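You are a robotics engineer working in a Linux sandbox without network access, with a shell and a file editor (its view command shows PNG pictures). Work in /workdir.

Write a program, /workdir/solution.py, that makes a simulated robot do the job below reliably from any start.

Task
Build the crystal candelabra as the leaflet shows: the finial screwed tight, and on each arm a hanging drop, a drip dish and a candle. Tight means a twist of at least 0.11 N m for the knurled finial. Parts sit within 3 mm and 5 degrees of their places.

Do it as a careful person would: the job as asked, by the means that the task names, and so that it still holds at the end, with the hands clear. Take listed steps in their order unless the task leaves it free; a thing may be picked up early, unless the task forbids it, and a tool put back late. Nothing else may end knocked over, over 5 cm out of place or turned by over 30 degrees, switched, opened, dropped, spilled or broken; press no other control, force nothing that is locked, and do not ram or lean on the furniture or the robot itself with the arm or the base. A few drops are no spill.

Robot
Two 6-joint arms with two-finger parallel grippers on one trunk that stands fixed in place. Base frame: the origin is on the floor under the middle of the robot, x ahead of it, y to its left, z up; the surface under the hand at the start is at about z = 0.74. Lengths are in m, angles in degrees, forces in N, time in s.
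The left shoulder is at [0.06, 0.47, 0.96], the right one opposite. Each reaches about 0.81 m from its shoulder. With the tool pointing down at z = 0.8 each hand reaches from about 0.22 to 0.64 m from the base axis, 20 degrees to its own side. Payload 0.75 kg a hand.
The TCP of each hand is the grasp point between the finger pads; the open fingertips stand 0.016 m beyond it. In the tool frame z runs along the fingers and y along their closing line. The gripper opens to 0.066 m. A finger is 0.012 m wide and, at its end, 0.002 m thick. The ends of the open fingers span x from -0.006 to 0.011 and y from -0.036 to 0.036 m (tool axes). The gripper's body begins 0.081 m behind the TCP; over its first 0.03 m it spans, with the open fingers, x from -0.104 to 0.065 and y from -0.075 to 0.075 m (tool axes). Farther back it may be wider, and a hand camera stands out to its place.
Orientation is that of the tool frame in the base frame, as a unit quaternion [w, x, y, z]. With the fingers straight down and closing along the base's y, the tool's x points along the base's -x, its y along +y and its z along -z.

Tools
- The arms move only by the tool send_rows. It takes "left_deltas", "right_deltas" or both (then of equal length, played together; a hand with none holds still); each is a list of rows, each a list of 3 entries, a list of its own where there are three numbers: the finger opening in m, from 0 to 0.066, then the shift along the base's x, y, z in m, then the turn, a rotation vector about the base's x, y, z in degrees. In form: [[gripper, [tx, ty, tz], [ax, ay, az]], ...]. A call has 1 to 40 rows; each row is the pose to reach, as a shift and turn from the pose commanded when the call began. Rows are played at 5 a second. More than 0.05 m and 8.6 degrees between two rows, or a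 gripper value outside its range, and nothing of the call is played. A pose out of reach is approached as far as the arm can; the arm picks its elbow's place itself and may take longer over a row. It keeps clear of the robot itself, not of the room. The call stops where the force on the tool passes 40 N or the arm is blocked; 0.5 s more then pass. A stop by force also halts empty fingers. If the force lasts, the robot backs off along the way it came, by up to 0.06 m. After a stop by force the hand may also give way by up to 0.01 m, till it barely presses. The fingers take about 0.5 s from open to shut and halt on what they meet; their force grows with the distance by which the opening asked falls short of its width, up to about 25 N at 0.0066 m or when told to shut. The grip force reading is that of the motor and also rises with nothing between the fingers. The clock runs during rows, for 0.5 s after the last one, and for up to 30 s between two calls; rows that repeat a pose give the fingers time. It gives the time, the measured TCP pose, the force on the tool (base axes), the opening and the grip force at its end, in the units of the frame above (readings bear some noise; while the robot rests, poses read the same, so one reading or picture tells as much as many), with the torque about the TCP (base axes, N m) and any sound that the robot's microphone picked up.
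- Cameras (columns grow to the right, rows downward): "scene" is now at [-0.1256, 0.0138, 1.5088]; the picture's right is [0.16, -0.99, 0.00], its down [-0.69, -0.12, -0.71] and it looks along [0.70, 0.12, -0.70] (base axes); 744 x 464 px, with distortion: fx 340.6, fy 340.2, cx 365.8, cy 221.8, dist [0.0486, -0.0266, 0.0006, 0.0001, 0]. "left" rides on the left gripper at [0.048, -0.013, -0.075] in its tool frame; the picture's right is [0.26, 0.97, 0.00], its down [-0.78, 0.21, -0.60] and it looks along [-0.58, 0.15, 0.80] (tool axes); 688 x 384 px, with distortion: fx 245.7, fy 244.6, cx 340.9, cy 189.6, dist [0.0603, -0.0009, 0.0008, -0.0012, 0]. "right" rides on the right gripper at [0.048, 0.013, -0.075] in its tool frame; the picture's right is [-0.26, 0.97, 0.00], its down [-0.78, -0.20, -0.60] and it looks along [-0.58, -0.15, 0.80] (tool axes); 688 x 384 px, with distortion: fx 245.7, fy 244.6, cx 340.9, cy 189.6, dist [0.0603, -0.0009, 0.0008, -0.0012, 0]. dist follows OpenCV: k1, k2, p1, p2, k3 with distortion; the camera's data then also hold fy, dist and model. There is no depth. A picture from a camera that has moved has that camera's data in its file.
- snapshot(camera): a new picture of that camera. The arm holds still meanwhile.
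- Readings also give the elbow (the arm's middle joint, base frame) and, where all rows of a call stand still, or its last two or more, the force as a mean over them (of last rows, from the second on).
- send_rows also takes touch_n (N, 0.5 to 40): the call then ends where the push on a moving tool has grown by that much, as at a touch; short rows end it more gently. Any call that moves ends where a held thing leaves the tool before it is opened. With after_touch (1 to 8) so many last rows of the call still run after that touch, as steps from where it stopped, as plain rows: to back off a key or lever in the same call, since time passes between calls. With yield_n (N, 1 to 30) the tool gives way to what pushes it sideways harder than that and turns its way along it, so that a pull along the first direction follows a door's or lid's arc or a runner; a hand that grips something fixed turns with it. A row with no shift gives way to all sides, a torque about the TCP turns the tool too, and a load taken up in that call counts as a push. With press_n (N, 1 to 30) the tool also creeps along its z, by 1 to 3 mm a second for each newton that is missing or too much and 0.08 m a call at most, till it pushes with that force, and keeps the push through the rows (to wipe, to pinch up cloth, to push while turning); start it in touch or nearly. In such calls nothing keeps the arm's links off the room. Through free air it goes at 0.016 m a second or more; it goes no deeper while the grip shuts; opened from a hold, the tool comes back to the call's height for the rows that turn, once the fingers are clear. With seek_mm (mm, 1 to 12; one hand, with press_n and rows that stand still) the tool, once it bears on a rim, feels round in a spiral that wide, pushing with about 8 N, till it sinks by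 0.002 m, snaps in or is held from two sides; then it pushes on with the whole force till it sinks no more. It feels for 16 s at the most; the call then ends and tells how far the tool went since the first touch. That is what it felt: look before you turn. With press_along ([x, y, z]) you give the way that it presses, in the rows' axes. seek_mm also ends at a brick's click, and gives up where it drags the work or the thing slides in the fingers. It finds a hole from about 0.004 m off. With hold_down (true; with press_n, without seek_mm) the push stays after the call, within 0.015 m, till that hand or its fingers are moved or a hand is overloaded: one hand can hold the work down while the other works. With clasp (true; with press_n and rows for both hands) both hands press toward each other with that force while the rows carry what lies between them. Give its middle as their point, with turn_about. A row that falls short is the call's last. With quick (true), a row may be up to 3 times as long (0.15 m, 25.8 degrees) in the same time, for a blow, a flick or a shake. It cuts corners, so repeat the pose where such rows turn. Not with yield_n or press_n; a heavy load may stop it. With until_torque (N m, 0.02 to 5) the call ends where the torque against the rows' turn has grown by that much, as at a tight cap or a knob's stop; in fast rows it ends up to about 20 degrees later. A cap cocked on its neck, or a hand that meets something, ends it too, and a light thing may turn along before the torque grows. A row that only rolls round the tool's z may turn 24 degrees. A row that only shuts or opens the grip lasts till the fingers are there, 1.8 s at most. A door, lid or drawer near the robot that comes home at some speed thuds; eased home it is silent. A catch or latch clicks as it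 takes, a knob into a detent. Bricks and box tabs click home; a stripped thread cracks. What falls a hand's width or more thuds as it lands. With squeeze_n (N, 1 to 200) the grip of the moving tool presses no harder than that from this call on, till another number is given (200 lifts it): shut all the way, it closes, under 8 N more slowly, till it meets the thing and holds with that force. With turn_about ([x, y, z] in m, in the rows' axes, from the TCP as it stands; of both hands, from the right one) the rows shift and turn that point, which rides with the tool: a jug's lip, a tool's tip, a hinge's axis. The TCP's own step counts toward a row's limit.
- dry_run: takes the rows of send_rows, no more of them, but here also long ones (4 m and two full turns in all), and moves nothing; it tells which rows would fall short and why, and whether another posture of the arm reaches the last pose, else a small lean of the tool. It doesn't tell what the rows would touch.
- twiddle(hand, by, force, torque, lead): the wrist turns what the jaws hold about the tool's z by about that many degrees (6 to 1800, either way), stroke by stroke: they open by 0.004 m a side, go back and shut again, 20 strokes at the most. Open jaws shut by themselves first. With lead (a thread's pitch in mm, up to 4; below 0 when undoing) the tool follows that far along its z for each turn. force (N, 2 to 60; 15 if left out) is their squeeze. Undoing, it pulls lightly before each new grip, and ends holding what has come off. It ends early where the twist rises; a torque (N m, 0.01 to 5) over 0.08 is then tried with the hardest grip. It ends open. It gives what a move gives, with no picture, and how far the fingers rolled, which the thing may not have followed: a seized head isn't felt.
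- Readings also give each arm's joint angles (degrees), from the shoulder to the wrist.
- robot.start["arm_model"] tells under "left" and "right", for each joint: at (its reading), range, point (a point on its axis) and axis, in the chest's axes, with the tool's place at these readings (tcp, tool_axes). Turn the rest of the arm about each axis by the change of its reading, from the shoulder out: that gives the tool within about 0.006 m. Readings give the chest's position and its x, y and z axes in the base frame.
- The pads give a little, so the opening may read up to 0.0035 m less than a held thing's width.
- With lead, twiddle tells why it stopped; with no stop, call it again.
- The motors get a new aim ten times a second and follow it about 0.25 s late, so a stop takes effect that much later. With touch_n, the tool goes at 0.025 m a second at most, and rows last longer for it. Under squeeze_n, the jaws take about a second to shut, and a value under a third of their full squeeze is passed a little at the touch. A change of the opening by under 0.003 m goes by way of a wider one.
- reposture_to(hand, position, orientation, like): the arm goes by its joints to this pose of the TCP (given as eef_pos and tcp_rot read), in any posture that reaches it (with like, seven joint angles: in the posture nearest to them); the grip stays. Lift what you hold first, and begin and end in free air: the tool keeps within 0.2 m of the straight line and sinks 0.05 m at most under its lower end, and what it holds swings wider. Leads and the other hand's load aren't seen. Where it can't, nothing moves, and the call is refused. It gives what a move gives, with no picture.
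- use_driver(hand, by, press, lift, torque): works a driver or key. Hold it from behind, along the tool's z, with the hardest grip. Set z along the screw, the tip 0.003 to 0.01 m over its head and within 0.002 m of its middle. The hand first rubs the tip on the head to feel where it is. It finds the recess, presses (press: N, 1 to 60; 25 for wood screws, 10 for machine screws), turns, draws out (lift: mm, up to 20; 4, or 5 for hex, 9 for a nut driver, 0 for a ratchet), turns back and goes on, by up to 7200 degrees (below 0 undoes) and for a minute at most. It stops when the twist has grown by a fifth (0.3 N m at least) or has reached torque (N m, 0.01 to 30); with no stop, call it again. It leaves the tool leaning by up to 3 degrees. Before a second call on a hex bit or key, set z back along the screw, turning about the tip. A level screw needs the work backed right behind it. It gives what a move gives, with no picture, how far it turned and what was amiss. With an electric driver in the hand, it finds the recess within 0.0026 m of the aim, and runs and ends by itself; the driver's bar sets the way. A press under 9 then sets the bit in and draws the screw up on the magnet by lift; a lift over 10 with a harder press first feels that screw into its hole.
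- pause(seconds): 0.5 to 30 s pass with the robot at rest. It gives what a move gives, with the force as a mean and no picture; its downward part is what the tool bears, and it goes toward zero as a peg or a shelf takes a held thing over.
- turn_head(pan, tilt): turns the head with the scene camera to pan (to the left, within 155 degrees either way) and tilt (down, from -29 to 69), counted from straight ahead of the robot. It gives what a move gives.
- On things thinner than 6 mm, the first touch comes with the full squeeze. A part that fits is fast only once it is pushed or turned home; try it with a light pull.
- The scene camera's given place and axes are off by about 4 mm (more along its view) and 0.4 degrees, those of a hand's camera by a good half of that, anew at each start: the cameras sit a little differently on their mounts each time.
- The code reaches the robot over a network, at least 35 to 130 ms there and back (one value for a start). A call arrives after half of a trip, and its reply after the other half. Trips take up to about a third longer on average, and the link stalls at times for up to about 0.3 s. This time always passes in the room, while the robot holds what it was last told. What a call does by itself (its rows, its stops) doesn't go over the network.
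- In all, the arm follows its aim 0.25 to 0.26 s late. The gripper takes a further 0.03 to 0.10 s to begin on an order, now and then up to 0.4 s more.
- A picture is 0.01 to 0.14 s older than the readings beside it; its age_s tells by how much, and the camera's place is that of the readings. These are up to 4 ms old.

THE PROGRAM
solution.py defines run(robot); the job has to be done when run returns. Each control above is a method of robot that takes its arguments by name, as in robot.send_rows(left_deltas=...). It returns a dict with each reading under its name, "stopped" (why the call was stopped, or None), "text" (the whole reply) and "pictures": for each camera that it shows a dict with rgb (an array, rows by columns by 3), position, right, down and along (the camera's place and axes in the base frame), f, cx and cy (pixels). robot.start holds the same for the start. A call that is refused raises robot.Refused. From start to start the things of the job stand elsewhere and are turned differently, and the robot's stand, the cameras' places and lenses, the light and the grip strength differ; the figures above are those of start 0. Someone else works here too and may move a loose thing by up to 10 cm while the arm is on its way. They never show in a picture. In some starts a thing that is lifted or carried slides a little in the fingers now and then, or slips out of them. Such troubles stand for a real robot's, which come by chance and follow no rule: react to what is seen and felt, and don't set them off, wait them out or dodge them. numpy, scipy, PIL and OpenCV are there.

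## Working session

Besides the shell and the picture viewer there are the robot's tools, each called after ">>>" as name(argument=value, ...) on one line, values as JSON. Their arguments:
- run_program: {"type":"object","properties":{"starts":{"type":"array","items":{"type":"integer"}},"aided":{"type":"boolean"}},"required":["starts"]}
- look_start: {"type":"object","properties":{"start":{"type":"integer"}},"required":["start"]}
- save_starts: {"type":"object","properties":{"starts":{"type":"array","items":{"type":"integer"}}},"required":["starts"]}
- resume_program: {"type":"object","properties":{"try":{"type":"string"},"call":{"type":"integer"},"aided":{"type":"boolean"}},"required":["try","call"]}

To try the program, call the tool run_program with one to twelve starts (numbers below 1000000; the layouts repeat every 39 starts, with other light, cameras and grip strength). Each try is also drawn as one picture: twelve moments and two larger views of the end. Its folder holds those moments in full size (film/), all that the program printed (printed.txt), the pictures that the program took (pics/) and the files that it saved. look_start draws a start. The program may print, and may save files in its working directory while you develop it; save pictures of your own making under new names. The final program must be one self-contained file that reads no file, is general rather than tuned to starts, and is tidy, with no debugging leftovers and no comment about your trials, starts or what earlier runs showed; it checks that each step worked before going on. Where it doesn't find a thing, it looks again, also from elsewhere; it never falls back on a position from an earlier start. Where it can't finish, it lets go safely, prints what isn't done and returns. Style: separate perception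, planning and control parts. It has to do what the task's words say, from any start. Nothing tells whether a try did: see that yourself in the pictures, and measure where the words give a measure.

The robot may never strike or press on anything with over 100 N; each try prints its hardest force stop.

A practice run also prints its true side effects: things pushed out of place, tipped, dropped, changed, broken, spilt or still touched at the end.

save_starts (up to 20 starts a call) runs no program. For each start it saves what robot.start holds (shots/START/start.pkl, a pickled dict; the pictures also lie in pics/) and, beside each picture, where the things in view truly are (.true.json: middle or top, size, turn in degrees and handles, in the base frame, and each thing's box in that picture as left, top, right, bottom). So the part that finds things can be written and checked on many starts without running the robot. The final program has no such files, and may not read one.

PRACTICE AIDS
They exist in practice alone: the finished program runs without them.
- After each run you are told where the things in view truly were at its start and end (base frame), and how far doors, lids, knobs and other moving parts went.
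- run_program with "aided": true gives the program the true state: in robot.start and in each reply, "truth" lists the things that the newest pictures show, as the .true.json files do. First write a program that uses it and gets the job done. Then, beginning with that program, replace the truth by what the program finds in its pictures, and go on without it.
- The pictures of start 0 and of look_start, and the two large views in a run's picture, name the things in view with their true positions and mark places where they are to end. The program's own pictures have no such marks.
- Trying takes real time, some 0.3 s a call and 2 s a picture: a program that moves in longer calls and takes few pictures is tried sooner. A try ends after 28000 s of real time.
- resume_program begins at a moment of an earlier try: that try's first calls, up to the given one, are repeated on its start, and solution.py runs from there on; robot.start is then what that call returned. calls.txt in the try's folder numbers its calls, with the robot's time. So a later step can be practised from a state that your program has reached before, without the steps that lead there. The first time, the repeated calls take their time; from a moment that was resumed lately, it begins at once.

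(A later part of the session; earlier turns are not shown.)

```bash
cd /workdir; cat src/00_head.py src/10_geometry.py src/20_models.py
```

```text
"""Builds the crystal candelabra with two arms, three cameras and 3-D models of the parts.

The file has four parts: shared geometry, perception, planning and control, and ends with the job itself.
Lengths are in metres and angles in degrees, except in the part drawings, which are in millimetres.
"""
import itertools
from dataclasses import dataclass, field
from functools import cached_property

import cv2
import numpy as np
from scipy import ndimage
from scipy.linalg import block_diag
from scipy.sparse.csgraph import dijkstra
from scipy.spatial.transform import Rotation

cv2.setNumThreads(1)


# ======================================================================================================================
# Geometry
# ======================================================================================================================

MM = 0.001
X, Y, Z = np.eye(3)


def unit(v):
    v = np.asarray(v, float)
    return v / np.maximum(np.linalg.norm(v, axis=-1, keepdims=True), 1e-12)


def length(v):
    return float(np.linalg.norm(v))


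def rotation(vector):
    """The matrix of a rotation vector in radians."""
    return cv2.Rodrigues(np.asarray(vector, float))[0]


def rotation_vector(matrix):
    return Rotation.from_matrix(matrix).as_rotvec()


def about(axis, degrees):
    return rotation(np.asarray(axis) * np.radians(degrees))


def pose(position=(0, 0, 0), turn=np.eye(3)):
    """A 4 x 4 frame, or an array of them."""
    frame = np.zeros(np.broadcast_shapes(np.shape(position)[:-1], np.shape(turn)[:-2]) + (4, 4))
    frame[..., :3, :3], frame[..., :3, 3], frame[..., 3, 3] = turn, position, 1
    return frame


def inverse(frame):
    back = np.swapaxes(frame[..., :3, :3], -1, -2)
    return pose(-(back @ frame[..., :3, 3:])[..., 0], back)


def apply(frame, points):
    """Points carried by a frame; an array of frames gives one set of points for each."""
    shift = frame[:3, 3] if frame.ndim == 2 else frame[..., None, :3, 3]
    return np.asarray(points) @ np.swapaxes(frame[..., :3, :3], -1, -2) + shift


def shifted(frame, shift):
    return pose(frame[..., :3, 3] + shift, frame[..., :3, :3])


def nudged(frame, step):
    """The frame moved by step[:3] and turned about its own origin by step[3:] (radians), both in the parent's axes."""
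    return pose(frame[:3, 3] + step[:3], rotation(step[3:]) @ frame[:3, :3])


def difference(frame, reference):
    """The step that nudges the reference onto the frame."""
    return np.r_[frame[:3, 3] - reference[:3, 3], rotation_vector(frame[:3, :3] @ reference[:3, :3].T)]


def turned_about(frame, turn, point):
    return pose(point + turn @ (frame[:3, 3] - point), turn @ frame[:3, :3])


def angle_between(a, b):
    return float(np.degrees(np.arccos(np.clip(unit(a) @ unit(b), -1, 1))))


def aligning(a, b):
    """The smallest rotation that takes direction a to direction b."""
    axis = np.cross(a, b)
    if length(axis) < 1e-9:
        axis = np.cross(a, X if abs(unit(a)[0]) < 0.9 else Y)
    return about(unit(axis), angle_between(a, b))


def heading(v):
    return float(np.degrees(np.arctan2(v[1], v[0])))


def wrapped(degrees, period=360):
    return (degrees + period / 2) % period - period / 2


def skew(v):
    return np.array([[0, -v[2], v[1]], [v[2], 0, -v[0]], [-v[1], v[0], 0]])


class Mesh:
    """Triangles with outward normals and their edges, from pieces of (vertices in mm, faces, material)."""

    def __init__(self, *pieces):
        starts = np.cumsum([0] + [len(piece[0]) for piece in pieces])
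        self.vertices = np.vstack([piece[0] for piece in pieces]) * MM
        self.faces = np.vstack([piece[1] + start for piece, start in zip(pieces, starts)])
        self.material = np.concatenate([np.full(len(piece[1]), piece[2]) for piece in pieces])
        corners = self.vertices[self.faces]
        self.normals = unit(np.cross(corners[:, 1] - corners[:, 0], corners[:, 2] - corners[:, 0]))
        self.offsets = (self.normals * corners[:, 0]).sum(1)
        sides = np.sort(self.faces[:, [0, 1, 1, 2, 2, 0]].reshape(-1, 2), axis=1)
        order = np.lexsort(sides.T)
        shared = np.flatnonzero((sides[order[1:]] == sides[order[:-1]]).all(1))
        self.edges = sides[order[shared]]
        self.beside = np.c_[order[shared], order[shared + 1]] // 3
        self.sharp = (self.normals[self.beside[:, 0]] * self.normals[self.beside[:, 1]]).sum(1) < 0.5
        self.middle = (self.vertices.min(0) + self.vertices.max(0)) / 2
        self.radius = np.linalg.norm(self.vertices - self.middle, axis=1).max()


def skin(rings, material):
    """A surface over closed rings of points; the rings run anticlockwise about the way from one to the next."""
    rings = np.asarray(rings, float)
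    count, size = rings.shape[:2]
    index = np.arange(count * size).reshape(count, size)
    a, b = index[:-1], np.roll(index[:-1], -1, axis=1)
    c, d = np.roll(index[1:], -1, axis=1), index[1:]
    faces = np.r_[np.stack([a, b, c], -1).reshape(-1, 3), np.stack([a, c, d], -1).reshape(-1, 3)]
    return rings.reshape(-1, 3), faces, material


def lathe(profile, material, at=(0, 0, 0), sides=24):
    """A body turned about z; the profile of (radius, z) goes up the outside."""
    turns = np.linspace(0, 2 * np.pi, sides, endpoint=False)
    grow = 2 / (1 + np.cos(np.pi / sides))
    rings = [np.c_[grow * max(r, 0.01) * np.cos(turns), grow * max(r, 0.01) * np.sin(turns), np.full(sides, z)]
             for r, z in profile]
    return skin(np.array(rings) + at, material)


def slab(profile, material, at=(0, 0, 0), turn=0):
    """Like a lathe with a rectangular section; the profile holds (half length, half width, z)."""
    rings = [[(a, b, z), (-a, b, z), (-a, -b, z), (a, -b, z)] for a, b, z in np.maximum(profile, [0.01, 0.01, -1e3])]
    return skin((np.array(rings) + at) @ about(Z, turn).T, material)


def box(xs, ys, zs, material):
    a, b = (xs[1] - xs[0]) / 2, (ys[1] - ys[0]) / 2
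    return slab([(0, 0, zs[0]), (a, b, zs[0]), (a, b, zs[1]), (0, 0, zs[1])], material, (np.mean(xs), np.mean(ys), 0))


def tube(path, radius, material, sides=10):
    """A round tube along a path of (x, z) points."""
    middle = np.insert(np.asarray(path, float), 1, 0, axis=1)
    across = np.cross(Y, unit(np.gradient(middle, axis=0)))
    turns = np.linspace(0, 2 * np.pi, sides, endpoint=False)[:, None]
    radius = radius * 2 / (1 + np.cos(np.pi / sides))
    return skin([p + radius * (np.cos(turns) * n + np.sin(turns) * Y) for p, n in zip(middle, across)], material)


# ======================================================================================================================
# Models of the parts
# ======================================================================================================================

TABLE = 0.74
BOARD_TOP = TABLE + 0.014
BRASS, PINK, BLUE, OAK, CREAM, MARBLE, GLASS, SHADE = range(8)
PAD = np.array([0.0035, 0, 0.008])  # where a gripped spot lies in the tool frame


@dataclass
class Grasp:
    frame: np.ndarray  # the tool in the part's frame
    width: float
    cost: float

    @property
    def opening(self):
        return min(self.width + 0.018, 0.066)


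def grasps_at(spot, width, leans, cost=0.0, axis=Z, turns=(0,), depth=0.0):
    """Grasps across a stretch of a part; a lean of 0 comes down its axis and a turn of 0 closes along y."""
    found = []
    for lean, turn, roll in itertools.product(leans, turns, (0, 180)):
        tool = aligning(Z, axis) @ about(Z, turn) @ about(Y, 180 - lean) @ about(Z, roll)
        found.append(Grasp(pose(np.array(spot) * MM - tool @ (PAD + depth * MM * Z), tool), width * MM, cost))
    return found


@dataclass(eq=False)
class Kind:
    name: str
    mesh: Mesh
    round: bool = True
    grasps: list = field(default_factory=list)

    @cached_property
    def surface(self):
        """Points strewn densely over the surface, with the material and the normal at each."""
        corners = self.mesh.vertices[self.mesh.faces]
        area = np.linalg.norm(np.cross(corners[:, 1] - corners[:, 0], corners[:, 2] - corners[:, 0]), axis=1) / 2
        random = np.random.default_rng(0)
        faces = random.choice(len(area), int(2.5 * area.sum() / self.cell ** 2), p=area / area.sum())
        points = np.einsum("nk,nki->ni", random.dirichlet(np.ones(3), len(faces)), corners[faces])
        return points, self.mesh.material[faces], self.mesh.normals[faces]

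    @property
    def cell(self):
        return 0.0015 if self.mesh.radius < 0.1 else 0.003

    @cached_property
    def shell(self):
        """A few surface points that stand for the part where it moves."""
        points = self.surface[0]
        return points[np.unique(np.floor(points / 0.011), axis=0, return_index=True)[1]]

    @cached_property
    def distances(self):
        points = self.surface[0]
        corner = points.min(0) - 0.012
        cells = tuple(np.rint((points - corner) / self.cell).astype(int).T)
        nearest = np.full(np.rint((points.max(0) + 0.012 - corner) / self.cell).astype(int) + 1, -1, np.int32)
        nearest[cells] = np.arange(len(points))
        hits = nearest[tuple(ndimage.distance_transform_edt(nearest < 0, return_distances=False, return_indices=True))]
        centres = np.moveaxis(np.indices(nearest.shape, np.float32), 0, -1) * self.cell + corner.astype(np.float32)
        gap = np.linalg.norm(centres - points.astype(np.float32)[hits], axis=-1)
        return corner, np.where(ndimage.binary_fill_holes(nearest >= 0) & (nearest < 0), -gap, gap)

    def distance(self, points):
        """The distance from the part to points in its frame; an underestimate far away."""
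        corner, grid = self.distances
        place = (points - corner) / self.cell
        inside = np.clip(place, 0, np.array(grid.shape) - 1)
        near = grid[tuple(np.moveaxis(np.rint(inside).astype(int), -1, 0))]
        beyond = np.linalg.norm(place - inside, axis=-1) * self.cell
        return np.where(beyond > 0, np.hypot(near, beyond), near)


def fork():
    outline = [(81, -10), (138.2, -10), (138.2, -2.7), (121.7, -2.7), (121.7, 2.7), (138.2, 2.7), (138.2, 10), (81, 10)]
    vertices, faces, _ = skin([[(x, y, z) for x, y in outline] for z in (17.4, 20.3)], BRASS)
    lid = np.array([(0, 1, 2), (0, 2, 3), (0, 3, 4), (0, 4, 7), (4, 5, 6), (4, 6, 7)])
    return vertices, np.r_[faces, lid[:, ::-1], lid + 8], BRASS


def board(*blocks):
    return Mesh(box((-120, 120), (-160, 160), (0, 14), BLUE),
                *[box((x - half, x + half), (y - half, y + half), (13, top), OAK) for x, y, half, top in blocks])


LEANS = range(0, 181, 15)
SIDEWAYS = range(30, 151, 15)
ALL_ROUND = range(0, 360, 30)

STAND = Kind("stand", Mesh(
    lathe([(0, 0), (80, 0), (80, 22.7), (74.9, 26.2), (0, 26.2)], MARBLE, sides=48),
    lathe([(33.4, 25), (33.4, 29.9), (10.9, 47.3), (8.9, 54.9), (15.6, 67), (9, 79.8), (12.2, 85.7), (33.7, 90.8),
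           (39.8, 97.1), (39.8, 119), (0, 119)], BRASS, sides=36),
    lathe([(3.7, 118), (3.7, 235), (0, 235)], BRASS, sides=12),
    *[slab([(7.1, 4, 118.5), (7.1, 4, 119.05), (0, 0, 119.05)], SHADE, (26, 0, 0), turn) for turn in (0, 120, 240)]),
    round=False)
COLUMN = Kind("column", Mesh(
    lathe([(4.6, 0), (12.8, 0), (13.8, 5.1), (9, 14.8), (9.2, 31.5), (16.5, 57.6), (16.5, 71.1), (9.4, 92), (11.9, 105),
           (4.6, 105), (4.6, 0)], PINK)),
    grasps=grasps_at((0, 0, 64), 33, LEANS) + grasps_at((0, 0, 23), 18, range(60, 121, 15), 1.0))
FINIAL = Kind("finial", Mesh(
    lathe([(0, 0), (13.2, 0), (13.2, 15.8), (7.8, 19.8), (0, 19.8)], BRASS),
    lathe([(7.8, 19.8), (14, 30), (11, 39), (0, 50)], GLASS, sides=12)),
    grasps=grasps_at((0, 0, 9.5), 26.4, LEANS) + grasps_at((0, 0, 30), 27, SIDEWAYS, 2.0))
ARM = Kind("arm", Mesh(
    box((-7.1, 7.1), (-3.3, 3.3), (-19, 0), BRASS),
    box((-6.7, 6.7), (-5.8, 5.8), (0, 19), BRASS),
    tube([(0, 18), (0.3, 34.2), (5.5, 42.1), (18.6, 44.1), (29.7, 41), (35.5, 33.2), (40.7, -1.9), (45.5, -8.8),
          (53.3, -12.5), (68, -12.4), (76.1, -7.5), (80, 0.1), (80.2, 24.6)], 4.8, BRASS),
    lathe([(0, 23.6), (6, 23.6), (19, 32.8), (19, 35.5), (14.5, 35.5), (13.5, 61.4), (11.2, 61.4), (11.2, 39.3),
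           (0, 39.3)], BRASS, (80.2, 0, 0)),
    fork()), round=False,
    grasps=grasps_at((80.2, 0, 50), 28, range(0, 136, 15), 0.5, turns=ALL_ROUND)
    + grasps_at((37, 0, 24), 9.6, range(0, 136, 15), 1.0, axis=(-0.15, 0, 1), turns=ALL_ROUND)
    + grasps_at((0, 0, 12), 11.6, range(0, 136, 15), 1.0, turns=(0, 90, 180, 270)))
DROP = Kind("drop", Mesh(
    lathe([(0, 65.1), (2.1, 65.1), (7.4, 66.9), (7.4, 78), (5.6, 80), (0, 80)], BRASS, sides=16),
    lathe([(1.4, 47), (1.4, 66)], BRASS, sides=10),
    lathe([(0, 0), (9, 14), (9, 30), (3, 48), (0, 48)], GLASS, sides=12)),
    grasps=grasps_at((0, 0, 73), 14.8, range(0, 136, 15), depth=2) + grasps_at((0, 0, 24), 18, range(60, 181, 15), 1.0))
DISH = Kind("dish", Mesh(
    lathe([(14.8, 0), (19, 0), (26.8, 5.1), (27.5, 14), (25.5, 14), (24.4, 7.8), (14.8, 2.8), (14.8, 0)], PINK, sides=32)),
    grasps=grasps_at((0, 0, 10), 54.5, LEANS))
CANDLE = Kind("candle", Mesh(lathe([(0, 0), (10.8, 0), (9.2, 112.9), (3, 121.9), (0, 121.9)], CREAM)),
              grasps=grasps_at((0, 0, 95), 19, range(0, 121, 15), 0.3) + grasps_at((0, 0, 60), 20, SIDEWAYS)
              + grasps_at((0, 0, 25), 21, range(60, 181, 15), 0.5))
ARM_BOARD = Kind("arm board", board(*[(-30, y, 13.9, 48.7) for y in (-100, 0, 100)]), round=False)
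CANDLE_BOARD = Kind("candle board", board(*[(x, -110, 15.9, 48.7) for x in (-80, 0, 80)],
                                          *[(x, 100, 17.2, 34.7) for x in (-80, 0, 80)]), round=False)

# Where the parts belong: column, finial and arms in the stand's frame, the others in their arm's.
SOCKETS = [pose(turn=about(Z, turn)) @ pose((0.026, 0, 0.119)) for turn in (0, 120, 240)]
SEATS = {COLUMN: pose((0, 0, 0.119)), FINIAL: pose((0, 0, 0.224)), DROP: pose((0.125, 0, -0.045)),
         DISH: pose((0.0802, 0, 0.0355)), CANDLE: pose((0.0802, 0, 0.0393))}
# The way to the seat, as offsets from it: where the part waits, and where it is about to meet its counterpart.
WAYS_IN = {COLUMN: [(0, 0, 0.131), (0, 0, 0.119)], FINIAL: [(0, 0, 0.026), (0, 0, 0.014)],
           ARM: [(0, 0, 0.036), (0, 0, 0.022)], DROP: [(0.031, 0, 0.009), (0.019, 0, 0.009), (0, 0, 0.009)],
           DISH: [(0, 0, 0.043), (0, 0, 0.029)], CANDLE: [(0, 0, 0.039), (0, 0, 0.025)]}


# ======================================================================================================================
# Model of the robot
# ======================================================================================================================

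SIDES = ("left", "right")
JOINT_LOW = np.array([-120, -100, 17, -170, 22, -170])
JOINT_HIGH = np.array([120, 66, 160, 170, 115, 170])
UPPER_ARM, FOREARM, HAND = np.array([0.06, 0, 0.3]), 0.3, 0.2
STRETCHED = 17  # the elbow reads about 11 degrees when the arm is straight
FINGER_TIP = 0.0143


def shoulder(side):
    return np.array([0.06, 0.47 if side == "left" else -0.47, 0.96])


def handedness(side):
    return -1 if side == "left" else 1


def turns_about(axis, degrees):
    """Rotation matrices about axis 0, 1 or 2 for an array of angles."""
    c, s = np.cos(np.radians(degrees)), np.sin(np.radians(degrees))
    i, j = (axis + 1) % 3, (axis + 2) % 3
    matrix = np.zeros(np.shape(degrees) + (3, 3))
    matrix[..., axis, axis] = 1
    matrix[..., i, i], matrix[..., i, j], matrix[..., j, i], matrix[..., j, j] = c, -s, s, c
    return matrix


def linkage(side, joints):
    """The tool frames and the elbows for an array of six joint angles each."""
    q = np.moveaxis(np.asarray(joints, float), -1, 0)
    sign = handedness(side)
    upper = turns_about(2, sign * q[0]) @ turns_about(1, q[1])
    lower = upper @ turns_about(1, q[2] - 90)
    tool = lower @ turns_about(0, sign * q[3]) @ turns_about(1, q[4]) @ turns_about(0, sign * q[5]) @ turns_about(1, 90)
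    elbow = shoulder(side) + upper @ UPPER_ARM
    return pose(elbow + FOREARM * lower[..., 0] + HAND * tool[..., 2], tool), elbow


def forward(side, joints):
    return linkage(side, joints)[0]


def joints_for(side, tools):
    """The joint angles for an array of tool frames, and by how many degrees they keep within their limits."""
    wrist = tools[..., :3, 3] - HAND * tools[..., :3, 2] - shoulder(side)
    upper, crook = length(UPPER_ARM), np.degrees(np.arctan2(UPPER_ARM[0], UPPER_ARM[2]))
    reach = np.linalg.norm(wrist, axis=-1)
    arc = lambda cosine: np.degrees(np.arccos(np.clip(cosine, -1, 1)))
    swing = np.degrees(np.arctan2(wrist[..., 1], wrist[..., 0]))
    lift = arc(wrist[..., 2] / reach) - arc((upper ** 2 + reach ** 2 - FOREARM ** 2) / (2 * upper * reach)) - crook
    bend = 180 + crook - arc((upper ** 2 + FOREARM ** 2 - reach ** 2) / (2 * upper * FOREARM))
    rest = np.swapaxes(turns_about(2, swing) @ turns_about(1, lift + bend - 90), -1, -2) @ tools[..., :3, :3]
    twist = np.degrees(np.arctan2(rest[..., 1, 2], -rest[..., 2, 2]))
    roll = np.degrees(np.arctan2(rest[..., 0, 1], -rest[..., 0, 0]))
    sign = handedness(side)
    joints = np.stack([sign * swing, lift, bend, sign * twist, arc(rest[..., 0, 2]), sign * roll], -1)
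    return joints, joint_room(joints)


def joint_room(joints):
    return np.minimum(joints - JOINT_LOW, JOINT_HIGH - joints).min(-1)


def finger_section(z):
    """The least and greatest x and y of a finger at the tool's z; y counts outward from the jaw's opening."""
    back = np.minimum((FINGER_TIP - z) / 0.07, 1)
    return tuple(MM * (tip + back * (root - tip)) for tip, root in ((-1, -25), (9, 23), (0, 6.5), (2, 31)))


def finger_spheres():
    spheres = []
    for z in np.array([13.5, 9, 3, -4, -12, -21, -32, -45, -60]) * MM:
        x0, x1, y0, y1 = finger_section(z)
        radius = (y1 - y0) / 2
        spheres += [(x, y0 + radius, z, radius + 0.02 * (FINGER_TIP - z)) for x in np.linspace(x0 + radius, x1 - radius, 3)]
    return np.array(spheres)


FINGER = finger_spheres()
HOUSING = MM * np.array([(x, y, -94, 25) for x in (-11, 11) for y in (-56, -28, 0, 28, 56)]
                        + [(48, -10, -86, 20), (48, 10, -86, 20), (-48, 0, -122, 25), (-87, 0, -117, 37),
                           (0, 0, -135, 36), (0, 0, -168, 36), (0, 0, -200, 38)])


def hand_spheres(opening):
    """Spheres (x, y, z, radius) that cover the gripper, in the tool frame; the fingers' come first."""
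    finger = FINGER + [0, opening / 2, 0, 0]
    return np.r_[finger, finger * [1, -1, 1, 1], HOUSING]
```

```bash
cd /workdir; cat src/30_pictures.py src/32_world.py
```

```text
# ======================================================================================================================
# Perception: pictures and model edges
# ======================================================================================================================


def ramp(values, low, high):
    return np.clip((values - low) / (high - low), 0, 1).astype(np.float32)


def sample(image, places):
    places = np.asarray(places, np.float32)
    return cv2.remap(image, places[..., 0], places[..., 1], cv2.INTER_LINEAR, borderMode=cv2.BORDER_REPLICATE)


def given_frame(data):
    """The camera frame that comes with a picture."""
    u, _, v = np.linalg.svd(np.array([data["right"], data["down"], data["along"]], float).T)
    return pose(data["position"], u @ v)


class Picture:
    """An undistorted picture, its colour cues, and how the arms stood when it was taken."""

    def __init__(self, camera, data, postures):
        self.camera, self.postures = camera, postures
        self.focal, self.centre = np.array([data["f"], data["fy"]]), np.array([data["cx"], data["cy"]])
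        self.size = np.array(data["rgb"].shape[1::-1])
        matrix = np.array([[data["f"], 0, data["cx"]], [0, data["fy"], data["cy"]], [0, 0, 1]])
        source = cv2.initUndistortRectifyMap(matrix, np.array(data["dist"], float), None, matrix,
                                             tuple(self.size.tolist()), cv2.CV_32FC2)[0]
        self.rgb = cv2.remap(np.ascontiguousarray(data["rgb"]), source, None, cv2.INTER_CUBIC,
                             borderMode=cv2.BORDER_REPLICATE)
        self.valid = ((source > 3) & (source < self.size - 4)).all(-1)
        self.lab = cv2.cvtColor(self.rgb.astype(np.float32) / 255, cv2.COLOR_RGB2Lab) * np.float32([0.6, 1, 1])
        self.cues = self.colour_cues()
        self.slopes = {}

    def colour_cues(self):
        """For some materials, how much each pixel looks like it, from 0 to 1."""
        smooth = cv2.GaussianBlur(self.rgb.astype(np.float32), (0, 0), 0.6)
        red, green, blue = np.moveaxis(np.log(smooth + 6), -1, 0)
        yellow = 2 * green - red - blue
        plain = self.valid & (np.abs(yellow - 0.07) < 0.12) & (smooth[..., 0] > 110) & (smooth[..., 0] < 250)
        yellow -= np.median(yellow[plain]) if plain.mean() > 0.02 else 0.07
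        lit, clipped = ramp(smooth.max(-1), 45, 75), ramp(smooth[..., 0], 246, 254)
        return {BRASS: np.maximum(ramp(yellow - 0.07 * clipped, 0.07, 0.2) * lit, 0.4 * ramp(smooth[..., 1], 240, 252)),
                PINK: ramp(-yellow, 0.1, 0.25) * lit,
                SHADE: ramp(-smooth.max(-1), -130, -70)}

    def project(self, points):
        return points[..., :2] / np.maximum(points[..., 2:], 1e-3) * self.focal + self.centre

    def shows(self, pixels):
        inside = ((pixels > 0) & (pixels < self.size - 1)).all(-1)
        column, row = np.moveaxis(np.where(inside[..., None], pixels + 0.5, 0).astype(int), -1, 0)
        return inside & self.valid[row, column]

    def slope_map(self, material):
        """Per pixel: the direction of any edge as a double angle, and the slope of the material's cue."""
        if material not in self.slopes:
            slope = lambda image, *way: cv2.Sobel(cv2.GaussianBlur(image, (0, 0), 1.0), -1, *way) / 8
            if material is None:
                gx, gy = slope(self.lab, 1, 0), slope(self.lab, 0, 1)
                xx, xy, yy = (gx * gx).sum(-1), (gx * gy).sum(-1), (gy * gy).sum(-1)
                layers = np.dstack([xx - yy, 2 * xy]) / (xx + yy + 2)[..., None]
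            else:
                layers = 5 * np.dstack([slope(self.cues[material], 1, 0), slope(self.cues[material], 0, 1)])
            self.slopes[material] = cv2.GaussianBlur(layers * self.valid[..., None], (0, 0), 1.3)
        return self.slopes[material]


@dataclass
class Outline:
    """Points on the edges that a model shows to a camera."""
    points: np.ndarray  # in the model's frame
    pixels: np.ndarray
    normals: np.ndarray  # in the picture, pointing away from the nearer face
    rim: np.ndarray  # true on the silhouette, false on creases
    material: np.ndarray

    def __len__(self):
        return len(self.points)

    def __getitem__(self, which):
        return Outline(*(values[which] for values in vars(self).values()))


class View:
    """A picture with its camera's frame and the things that stand in the way in it."""

    def __init__(self, picture, frame, solids=(), balls=np.zeros((0, 4))):
        self.picture, self.frame, self.to_camera = picture, frame, inverse(frame)
        self.screens = {key: self.facets(mesh, place) for key, mesh, place in solids if self.may_show(mesh, place)}
        self.balls = np.c_[apply(self.to_camera, balls[:, :3]), balls[:, 3]]

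    def pixels(self, points):
        return self.picture.project(apply(self.to_camera, points))

    def on_level(self, pixels, height):
        """Where the rays through pixels meet a level plane."""
        rays = np.insert((pixels - self.picture.centre) / self.picture.focal, 2, 1, axis=-1) @ self.frame[:3, :3].T
        return self.frame[:3, 3] + rays * (height - self.frame[2, 3]) / np.minimum(rays[..., 2:], -1e-3)

    def may_show(self, mesh, place):
        middle = apply(self.to_camera @ place, mesh.middle)
        spread = (self.picture.size / 2 + 10) / self.picture.focal
        return bool((np.abs(middle[:2]) - spread * middle[2] < mesh.radius * np.hypot(1, spread)).all())

    def facets(self, mesh, place):
        """The triangles that face the camera, as rows of (column, row, depth), and their materials."""
        local = self.to_camera @ place
        facing = mesh.normals @ inverse(local)[:3, 3] > mesh.offsets
        vertices = apply(local, mesh.vertices)
        facing &= (vertices[mesh.faces, 2] > 0.004).all(1)
        return np.c_[self.picture.project(vertices), vertices[:, 2]][mesh.faces[facing]], mesh.material[facing]

    def hidden(self, pixels, depths, own, key):
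        """Which points lie behind the model's own triangles, other things or the robot."""
        facets = np.concatenate([own] + [screen[0] for other, screen in self.screens.items() if other is not key])
        low, high = facets[..., :2].min(1), facets[..., :2].max(1)
        near = (high > pixels.min(0)).all(1) & (low < pixels.max(0)).all(1) & (facets[..., 2].min(1) < depths.max())
        facets, low, high = facets[near], low[near], high[near]
        column, row = pixels.T[..., None]
        i, j = np.nonzero((column > low[:, 0]) & (column < high[:, 0]) & (row > low[:, 1]) & (row < high[:, 1]))
        spokes = facets[j, :, :2] - pixels[i, None]
        shares = spokes[:, [1, 2, 0], 0] * spokes[:, [2, 0, 1], 1] - spokes[:, [1, 2, 0], 1] * spokes[:, [2, 0, 1], 0]
        shares /= shares.sum(1, keepdims=True) + 1e-12
        covered = np.zeros(len(pixels), bool)
        covered[i[(shares > 0).all(1) & ((shares / facets[j, :, 2]).sum(1) > 1 / (depths[i] - 0.0008))]] = True
        rays = unit(np.insert((pixels - self.picture.centre) / self.picture.focal, 2, 1, axis=1))
        along = rays @ self.balls[:, :3].T
        aside = (self.balls[:, :3] ** 2).sum(1) - along ** 2
        return covered | ((aside < self.balls[:, 3] ** 2) & (along > 0) & (along < (depths / rays[:, 2])[:, None])).any(1)

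    def outline(self, mesh, place, key=None, most=260):
        """Evenly spaced points on the model's visible edges."""
        local = self.to_camera @ place
        facing = mesh.normals @ inverse(local)[:3, 3] > mesh.offsets
        first, second = facing[mesh.beside].T
        vertices = apply(local, mesh.vertices)
        edges = np.flatnonzero(((first != second) | (first & mesh.sharp)) & (vertices[mesh.edges, 2] > 0.03).any(1))
        ends = vertices[mesh.edges[edges]]
        behind = np.maximum(0.03 - ends[..., 2:], 0) / np.maximum(np.abs(ends[:, ::-1, 2:] - ends[..., 2:]), 1e-9)
        ends = ends + behind * (ends[:, ::-1] - ends)
        runs = np.diff(self.picture.project(ends), axis=1)[:, 0]
        marks = np.r_[0, np.cumsum(np.linalg.norm(runs, axis=1))]
        at = np.arange(1, marks[-1], np.clip(marks[-1] / most, 2, 8))
        k = np.searchsorted(marks, at) - 1
        share = (at - marks[k]) / (marks[k + 1] - marks[k])
        weights = np.c_[1 - share, share] / ends[k, :, 2]
        points = (ends[k] * weights[..., None]).sum(1) / weights.sum(1, keepdims=True)
        pixels, normals = self.picture.project(points), unit(runs[k])[:, ::-1] * [1, -1]
        faces = np.where(first[edges], *mesh.beside[edges].T)[k]
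        inward = self.picture.project(0.98 * points + 0.02 * vertices[mesh.faces[faces]].mean(1)) - pixels
        normals *= np.where((inward * normals).sum(1) > 0, -1, 1)[:, None]
        line = Outline(apply(inverse(local), points), pixels, normals, (first != second)[edges][k], mesh.material[faces])
        shown = self.picture.shows(pixels)
        line, depths = line[shown], points[shown, 2]
        if not len(line):
            return line
        beside = line.pixels + 0.3 * line.normals * line.rim[:, None]
        return line[~self.hidden(beside, depths, self.facets(mesh, place)[0], key)]

    def flow(self, points, pivot):
        """How the pixels of points move with a small shift and a small turn about the pivot: (n, 2, 6)."""
        seen = apply(self.to_camera, points)
        rows = self.frame[:3, :2].T - (seen[:, :2] / seen[:, 2:])[..., None] * self.frame[:3, 2]
        rows = rows * (self.picture.focal / seen[:, 2:])[..., None]
        return np.concatenate([rows, np.cross((points - pivot)[:, None], rows)], axis=-1)

    def edges_near(self, line, reach):
        """For each outline point: how far along its normal the likeliest edge lies, and how clear that edge is."""
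        steps = np.arange(-reach - 2, reach + 2.01, 0.5)
        places = line.pixels[:, None] + line.normals[:, None] * steps[:, None]
        sideways = 1.2 * line.normals[:, None, ::-1] * [1, -1]
        colours = sum(sample(self.picture.lab, places + k * sideways) for k in (-1, 0, 1)) / 3
        contrast = np.linalg.norm(colours[:, 6:-2] - colours[:, 2:-6], axis=-1)
        merit = np.minimum(contrast, 16) / 16
        for material in set(line.material) & set(self.picture.cues):
            mine = line.material == material
            cue = sample(self.picture.cues[material], places[mine])
            inner, outer = np.maximum(cue[:, :-8], cue[:, 2:-6]), cue[:, 8:]
            merit[mine] *= 0.3 + 0.7 * inner + np.maximum(inner - outer, 0) * line.rim[mine, None]
        steps = steps[4:-4]
        merit[:, 1:-1] *= (contrast[:, 1:-1] >= contrast[:, 2:]) & (contrast[:, 1:-1] > contrast[:, :-2])
        k = 1 + (merit * np.exp(-(steps / reach) ** 2))[:, 1:-1].argmax(1)
        rows = np.arange(len(line))
        before, peak, after = (contrast[rows, k + d] for d in (-1, 0, 1))
        offsets = steps[k] + np.clip(0.25 * (before - after) / np.minimum(before - 2 * peak + after, -1e-6), -0.5, 0.5)
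        return offsets, ramp(peak, 2, 8) * ramp(merit[rows, k], 0.05, 0.45) * np.where(line.material == GLASS, 0.3, 1)

    def likeness(self, line, pixels):
        """How well the outline matches the picture when its points lie at other pixels; one value for each set."""
        nx, ny = line.normals.T
        score = np.einsum("kni,ni->k", sample(self.picture.slope_map(None), pixels), np.c_[nx * nx - ny * ny, 2 * nx * ny])
        for material in set(line.material[line.rim]) & set(self.picture.cues):
            mine = line.rim & (line.material == material)
            score -= np.einsum("kni,ni->k", sample(self.picture.slope_map(material), pixels[:, mine]), line.normals[mine])
        return score


def best_sample(score, mean, root, rounds=6, count=500):
    """Cross-entropy search for the best vector near mean; root scales unit noise, and far-off vectors cost a little."""
    random = np.random.default_rng(0)
    centre, spread = np.zeros(root.shape[1]), np.eye(root.shape[1]) * 1.3
    for _ in range(rounds):
        noise = centre + random.normal(size=(count, len(centre))) @ spread.T
        best = noise[np.argsort(0.004 * (noise ** 2).sum(1) - score(mean + noise @ root.T))[:count // 20]]
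        centre, spread = best[:count // 60].mean(0), np.linalg.cholesky(0.8 * np.cov(best.T) + 0.12 * spread @ spread.T)
    return mean + root @ centre


@dataclass
class Fit:
    frame: np.ndarray
    step: np.ndarray  # the shift of the model's middle, and the turn about it, from the first guess
    information: np.ndarray
    pull: np.ndarray  # the information vector that belongs to it
    surprise: float  # the step's squared size in units of the spread
    points: int  # visible outline points
    support: float  # their share that lies on an edge in the picture
    colour: float  # their share that has the right colour on its inner side


def fit_model(kind, guess, spread, views, key=None):
    """Moves a model from the guess, within the spread (a 6 x 6 covariance), onto the edges in the views."""
    mesh, middle = kind.mesh, apply(guess, kind.mesh.middle)
    moved = lambda step: shifted(turned_about(guess, rotation(step[3:]), middle), step[:3])
    lines = [(view, view.outline(mesh, guess, key)) for view in views if view.may_show(mesh, guess)]
    lines = [(view, line) for view, line in lines if len(line) >= 8]
    if not lines:
        return None
    flows = [view.flow(apply(guess, line.points), middle) for view, line in lines]
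    doubt = max(np.sqrt(np.einsum("nai,ij,naj->n", flow, spread, flow).mean()) for flow in flows)
    step, prior = np.zeros(6), np.linalg.inv(spread)
    if doubt > 3:
        def score(steps):
            return sum(view.likeness(line, line.pixels + (steps @ flow.reshape(-1, 6).T).reshape(len(steps), -1, 2))
                       for (view, line), flow in zip(lines, flows)) / sum(len(line) for _, line in lines)
        step = best_sample(score, step, np.linalg.cholesky(spread))
    for turn, reach in enumerate((6, 4, 3, 2.5, 2, 2) if doubt > 1.5 else (3.5, 2.5, 2)):
        frame = moved(step)
        if turn in (0, 2) and doubt > 1.5:
            lines = [(view, view.outline(mesh, frame, key)) for view, _ in lines]
            lines = [(view, line) for view, line in lines if len(line)]
        information, slope, hits, colours = np.zeros((6, 6)), np.zeros(6), [], []
        for view, line in lines:
            points = apply(frame, line.points)
            line.pixels = view.pixels(points)
            offsets, clear = view.edges_near(line, reach)
            rows = np.einsum("na,nai->ni", line.normals, view.flow(points, middle + step[:3]))
            weights = clear / (1 + (offsets / (0.45 * reach)) ** 2) ** 2 * min(1.0, 150 / len(line))
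            information += rows.T @ (rows * weights[:, None])
            slope += rows.T @ (weights * offsets)
            hits.append(((np.abs(offsets) < 1.2) & (clear > 0.25))[line.material != GLASS])
            for material in set(line.material) & {BRASS, PINK}:
                inner = (line.pixels - 1.5 * line.normals)[None, line.material == material]
                colours.append(sample(view.picture.cues[material], inner)[0] > 0.3)
        if kind.round:
            spinless = np.eye(6) - np.outer(*[np.r_[0, 0, 0, frame[:3, 2]]] * 2)
            information, slope = spinless @ information @ spinless, spinless @ slope
        pull = slope + information @ step
        step = np.linalg.solve(information + prior, pull)
    hits = np.concatenate(hits or [[]])
    if len(hits) < 8:
        return None
    return Fit(moved(step), step, information, pull, step @ prior @ step, len(hits), hits.mean(),
               np.concatenate(colours).mean() if colours else 1.0)


# ======================================================================================================================
# Perception: one estimate of the arms' errors, the cameras' mounts and the places of all things
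# ======================================================================================================================


def spread_of(shift, turn):
    """A 6 x 6 covariance from standard deviations in mm and degrees, each one value or three."""
    return np.diag(np.r_[np.broadcast_to(shift, 3) * MM, np.radians(np.broadcast_to(turn, 3))] ** 2)


def turned_spread(spread, turn):
    both = np.kron(np.eye(2), turn)
    return both @ spread @ both.T


def lever(offset):
    """Carries a small shift and turn to a point at that offset."""
    return np.block([[np.eye(3), -skew(offset)], [np.zeros((3, 3)), np.eye(3)]])


@dataclass(eq=False)
class Body:
    """A thing or a camera, placed on its parent: another body, a limb, or the room if None."""
    kind: Kind
    local: np.ndarray
    parent: object = None
    slots: slice = None
    misses: int = 0  # pictures in a row that should have shown it there and did not

    @property
    def frame(self):
        return self.local if self.parent is None else self.parent.frame @ self.local

    @property
    def middle(self):
        return apply(self.frame, self.kind.mesh.middle)

    @property
    def root(self):
        return self.parent.root if isinstance(self.parent, Body) else self.parent or self

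    def correct(self, error):
        self.local = nudged(self.local, error)

    def motion(self, point, size):
        """How the estimate's errors shift and turn this body, taken at a point: a 6 x size matrix."""
        rows = np.zeros((6, size)) if self.parent is None else self.parent.motion(point, size)
        axes = np.eye(3) if self.parent is None else self.parent.frame[:3, :3]
        rows[:, self.slots] = lever(point - self.frame[:3, 3]) @ np.kron(np.eye(2), axes)
        return rows


class Limb:
    """An arm as it truly stands: its readings, the joints' zero errors, its base's shift and a little play."""
    PLAY = spread_of(0.5, 0.15)
    SPREAD = block_diag(np.diag(np.radians([1.0, 0.4, 0.5, 3.2, 1.8, 1.5]) ** 2), 0.005 ** 2 * np.eye(3), PLAY)

    def __init__(self, side, joints, opening):
        self.side, self.joints, self.opening = side, joints, opening
        self.zeros, self.base, self.play, self.slots = np.zeros(6), np.zeros(3), np.zeros(6), None

    @property
    def frame(self):
        return nudged(self.linkage(self.joints)[0], self.play)

    def linkage(self, joints):
        tools, elbows = linkage(self.side, joints + self.zeros)
        return shifted(tools, self.base), elbows + self.base

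    def joints_for(self, tools):
        """The readings at which the tool is truly at these frames, and their room to the limits."""
        joints = joints_for(self.side, pose(tools[..., :3, 3] - self.base - self.play[:3],
                                            rotation(-self.play[3:]) @ tools[..., :3, :3]))[0]
        return joints - self.zeros, np.minimum(joint_room(joints - self.zeros), joints[..., 2] - STRETCHED)

    def spheres(self, joints, opening):
        """The centres and radii of spheres over gripper and forearm, for an array of postures."""
        tools, elbows = self.linkage(joints)
        hand = hand_spheres(opening)
        centres = apply(tools, hand[:, :3])
        forearm = centres[..., -1:, :] + (elbows[..., None, :] - centres[..., -1:, :]) * np.linspace(0.13, 1, 7)[:, None]
        return np.concatenate([centres, forearm], axis=-2), np.r_[hand[:, 3], [0.04] * 7]

    def correct(self, error):
        self.zeros, self.base, self.play = self.zeros + np.degrees(error[:6]), self.base + error[6:9], self.play + error[9:]

    def motion(self, point, size):
        tools = self.linkage(self.joints + np.r_[np.zeros((1, 6)), 0.01 * np.eye(6)])[0]
        by_joint = np.array([difference(tool, tools[0]) for tool in tools[1:]]).T / np.radians(0.01)
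        rows = np.zeros((6, size))
        rows[:, self.slots] = lever(point - tools[0, :3, 3]) @ np.c_[by_joint, np.eye(6)[:, :3], np.eye(6)]
        return rows


def finger_mesh(opening, margin=0.0):
    """Both fingers in the tool frame; with a margin, also their knuckles."""
    def section(z):
        x0, x1, y0, y1 = np.array(finger_section(z * MM)) / MM + np.array([-1, 1, -0.4, 1]) * margin
        return [(x1, y1, z), (x0, y0 + 0.45 * (y1 - y0), z), (x0, y0, z), (x1, y0, z)]
    pieces = [skin([section(-55), section(14.2 + margin), np.mean(section(14.2 + margin), axis=0) + np.zeros((4, 3))], SHADE)]
    if margin:
        pieces.append(box((-20, 26), (4, 35), (-70, -35), SHADE))
    pieces = [(vertices + [0, opening / MM / 2, 0], faces, material) for vertices, faces, material in pieces]
    return Mesh(*pieces, *[(vertices * [1, -1, 1], faces[:, ::-1], material) for vertices, faces, material in pieces])


class World:
    """A Kalman filter over limbs, cameras and things, fed with model fits in pictures."""

    def __init__(self, postures):
        self.covariance = np.zeros((0, 0))
        self.nodes, self.bodies, self.cameras = [], [], {}
        self.limbs = {side: self.enrol(Limb(side, *postures[side]), Limb.SPREAD) for side in SIDES}

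    def enrol(self, node, spread):
        node.slots = slice(len(self.covariance), len(self.covariance) + len(spread))
        self.covariance = block_diag(self.covariance, spread)
        self.nodes.append(node)
        return node

    def mount_camera(self, name, local):
        spread = spread_of(4.5, 0.45) if name == "scene" else spread_of(2.0, 0.25)
        self.cameras[name] = self.enrol(Body(None, local, self.limbs.get(name)), spread)

    def add(self, kind, frame, spread):
        self.bodies.append(self.enrol(Body(kind, frame), spread))
        return self.bodies[-1]

    def remove(self, body):
        for child in [other for other in self.bodies if other.parent is body]:
            self.attach(child, None)
        self.bodies.remove(body)

    def all(self, *kinds):
        return [body for body in self.bodies if body.kind in kinds]

    def relative_motion(self, node, reference, point):
        size = len(self.covariance)
        return node.motion(point, size) - (0 if reference is None else reference.motion(point, size))

    def doubt(self, body, reference, point):
        """The standard deviation of a point of the body, as seen from the reference, along its worst direction."""
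        rows = self.relative_motion(body, reference, point)[:3]
        return np.sqrt(np.linalg.eigvalsh(rows @ self.covariance @ rows.T)[-1])

    def fuse(self, rows, information, pull, floor):
        shared = self.covariance @ rows.T
        gain = shared @ np.linalg.inv(np.eye(len(rows)) + information @ (rows @ shared + floor))
        error = gain @ pull
        self.covariance -= gain @ information @ shared.T
        self.covariance = (self.covariance + self.covariance.T) / 2
        for node in self.nodes:
            node.correct(error[node.slots])

    def loosen(self, body, spread, pivot=None):
        """The body may have moved on its parent by that much, in the room's axes and about the pivot."""
        axes = np.eye(3) if body.parent is None else body.parent.frame[:3, :3]
        carry = lever(body.frame[:3, 3] - (body.middle if pivot is None else pivot))
        self.covariance[body.slots, body.slots] += turned_spread(carry @ spread @ carry.T, axes.T)

    def pin(self, body, reference, frame, spread):
        """Takes it as known that the body is at this frame, within a spread in the frame's axes, on the reference."""
        if body.kind.round:
            frame = pose(frame[:3, 3], aligning(body.frame[:3, 2], frame[:3, 2]) @ body.frame[:3, :3])
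        information = np.linalg.inv(turned_spread(spread, frame[:3, :3]))
        rows = self.relative_motion(body, reference, body.frame[:3, 3])
        self.fuse(rows, information, information @ difference(frame, body.frame), 0)

    def attach(self, body, parent):
        """From now on the body moves with this parent."""
        frame, base = body.frame, np.eye(4) if parent is None else parent.frame
        change = np.eye(len(self.covariance))
        change[body.slots] = np.kron(np.eye(2), base[:3, :3].T) @ self.relative_motion(body, parent, frame[:3, 3])
        self.covariance = change @ self.covariance @ change.T
        body.parent, body.local = parent, inverse(base) @ frame

    def set_postures(self, postures):
        """New readings; what was known of an arm's play fades with the way that it has gone."""
        for side, (joints, opening) in postures.items():
            limb = self.limbs[side]
            kept = np.exp(-np.abs(joints - limb.joints).max() / 30)
            play = slice(limb.slots.stop - 6, limb.slots.stop)
            self.covariance[play] *= kept
            self.covariance[:, play] *= kept
            self.covariance[play, play] += (1 - kept ** 2) * Limb.PLAY
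            limb.joints, limb.opening, limb.play = joints, opening, kept * limb.play

    def postures(self):
        return {side: (limb.joints, limb.opening) for side, limb in self.limbs.items()}

    def view(self, picture):
        """The picture with the camera and the things where they are now believed to have been."""
        camera = self.cameras[picture.camera]
        solids, balls, frame = [(body, body.kind.mesh, body.frame) for body in self.bodies], [], camera.local
        for side, (joints, opening) in picture.postures.items():
            limb = self.limbs[side]
            tool = limb.frame if np.array_equal(joints, limb.joints) else limb.linkage(joints)[0]
            if camera.parent is limb:
                frame = tool @ camera.local
                solids.append((limb, finger_mesh(opening, 1.2), tool))
            else:
                balls.append(np.c_[limb.spheres(joints, opening)])
        return View(picture, frame, solids, np.concatenate(balls))

    def measure(self, view, body):
        """Fits a body in a view and, if the fit is sound, learns from it. Returns the fit and whether it was."""
        camera = self.cameras[view.picture.camera]
        view.frame, view.to_camera = camera.frame, inverse(camera.frame)
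        sight = body.middle - view.frame[:3, 3]
        floor = turned_spread(spread_of(length(sight) * np.array([0.8, 0.8, 2.5]), 0.012 / body.kind.mesh.radius),
                              aligning(Z, sight))
        rows = self.relative_motion(body, camera, body.middle)
        fit = fit_model(body.kind, body.frame, rows @ self.covariance @ rows.T + 4 * floor, [view], body)
        sound = fit is not None and fit.support > 0.45 and fit.colour > 0.55 and fit.surprise < 30
        if sound:
            self.fuse(rows, fit.information, fit.pull, floor + np.diag((0.03 * fit.step) ** 2))
            view.screens[body] = view.facets(body.kind.mesh, body.frame)
        return fit, sound

    def observe(self, picture, last=()):
        """Learns from a fresh picture: from the stand first, then from the other things, nearest first."""
        view, seen = self.view(picture), {}
        away = lambda body: length(body.middle - view.frame[:3, 3]) - body.kind.mesh.radius
        for body in sorted(self.bodies, key=lambda body: (body in last, body.kind is not STAND, away(body))):
            if body in view.screens and (picture.camera == "scene" or away(body) < 0.35):
                fit, sound = self.measure(view, body)
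                if sound:
                    body.misses, seen[body] = 0, fit
                elif fit is not None and fit.points > 25:
                    body.misses += 1
        return seen

    def observe_fingers(self, picture):
        """The fingers' outline tells where the camera sits on its hand."""
        camera = self.cameras[picture.camera]
        fingers = Kind("fingers", finger_mesh(camera.parent.opening), round=False)
        knuckles = [(None, Mesh(box((-20, 26), (-80, 80), (-70, -33), SHADE)), camera.parent.frame)]
        rows = self.relative_motion(camera.parent, camera, apply(camera.parent.frame, fingers.mesh.middle))
        floor = spread_of(0.4, 0.2)
        fit = fit_model(fingers, camera.parent.frame, rows @ self.covariance @ rows.T + floor,
                        [View(picture, camera.frame, knuckles)], fingers)
        if fit is not None and fit.support > 0.35:
            self.fuse(rows, fit.information, fit.pull, floor)
        return fit
```

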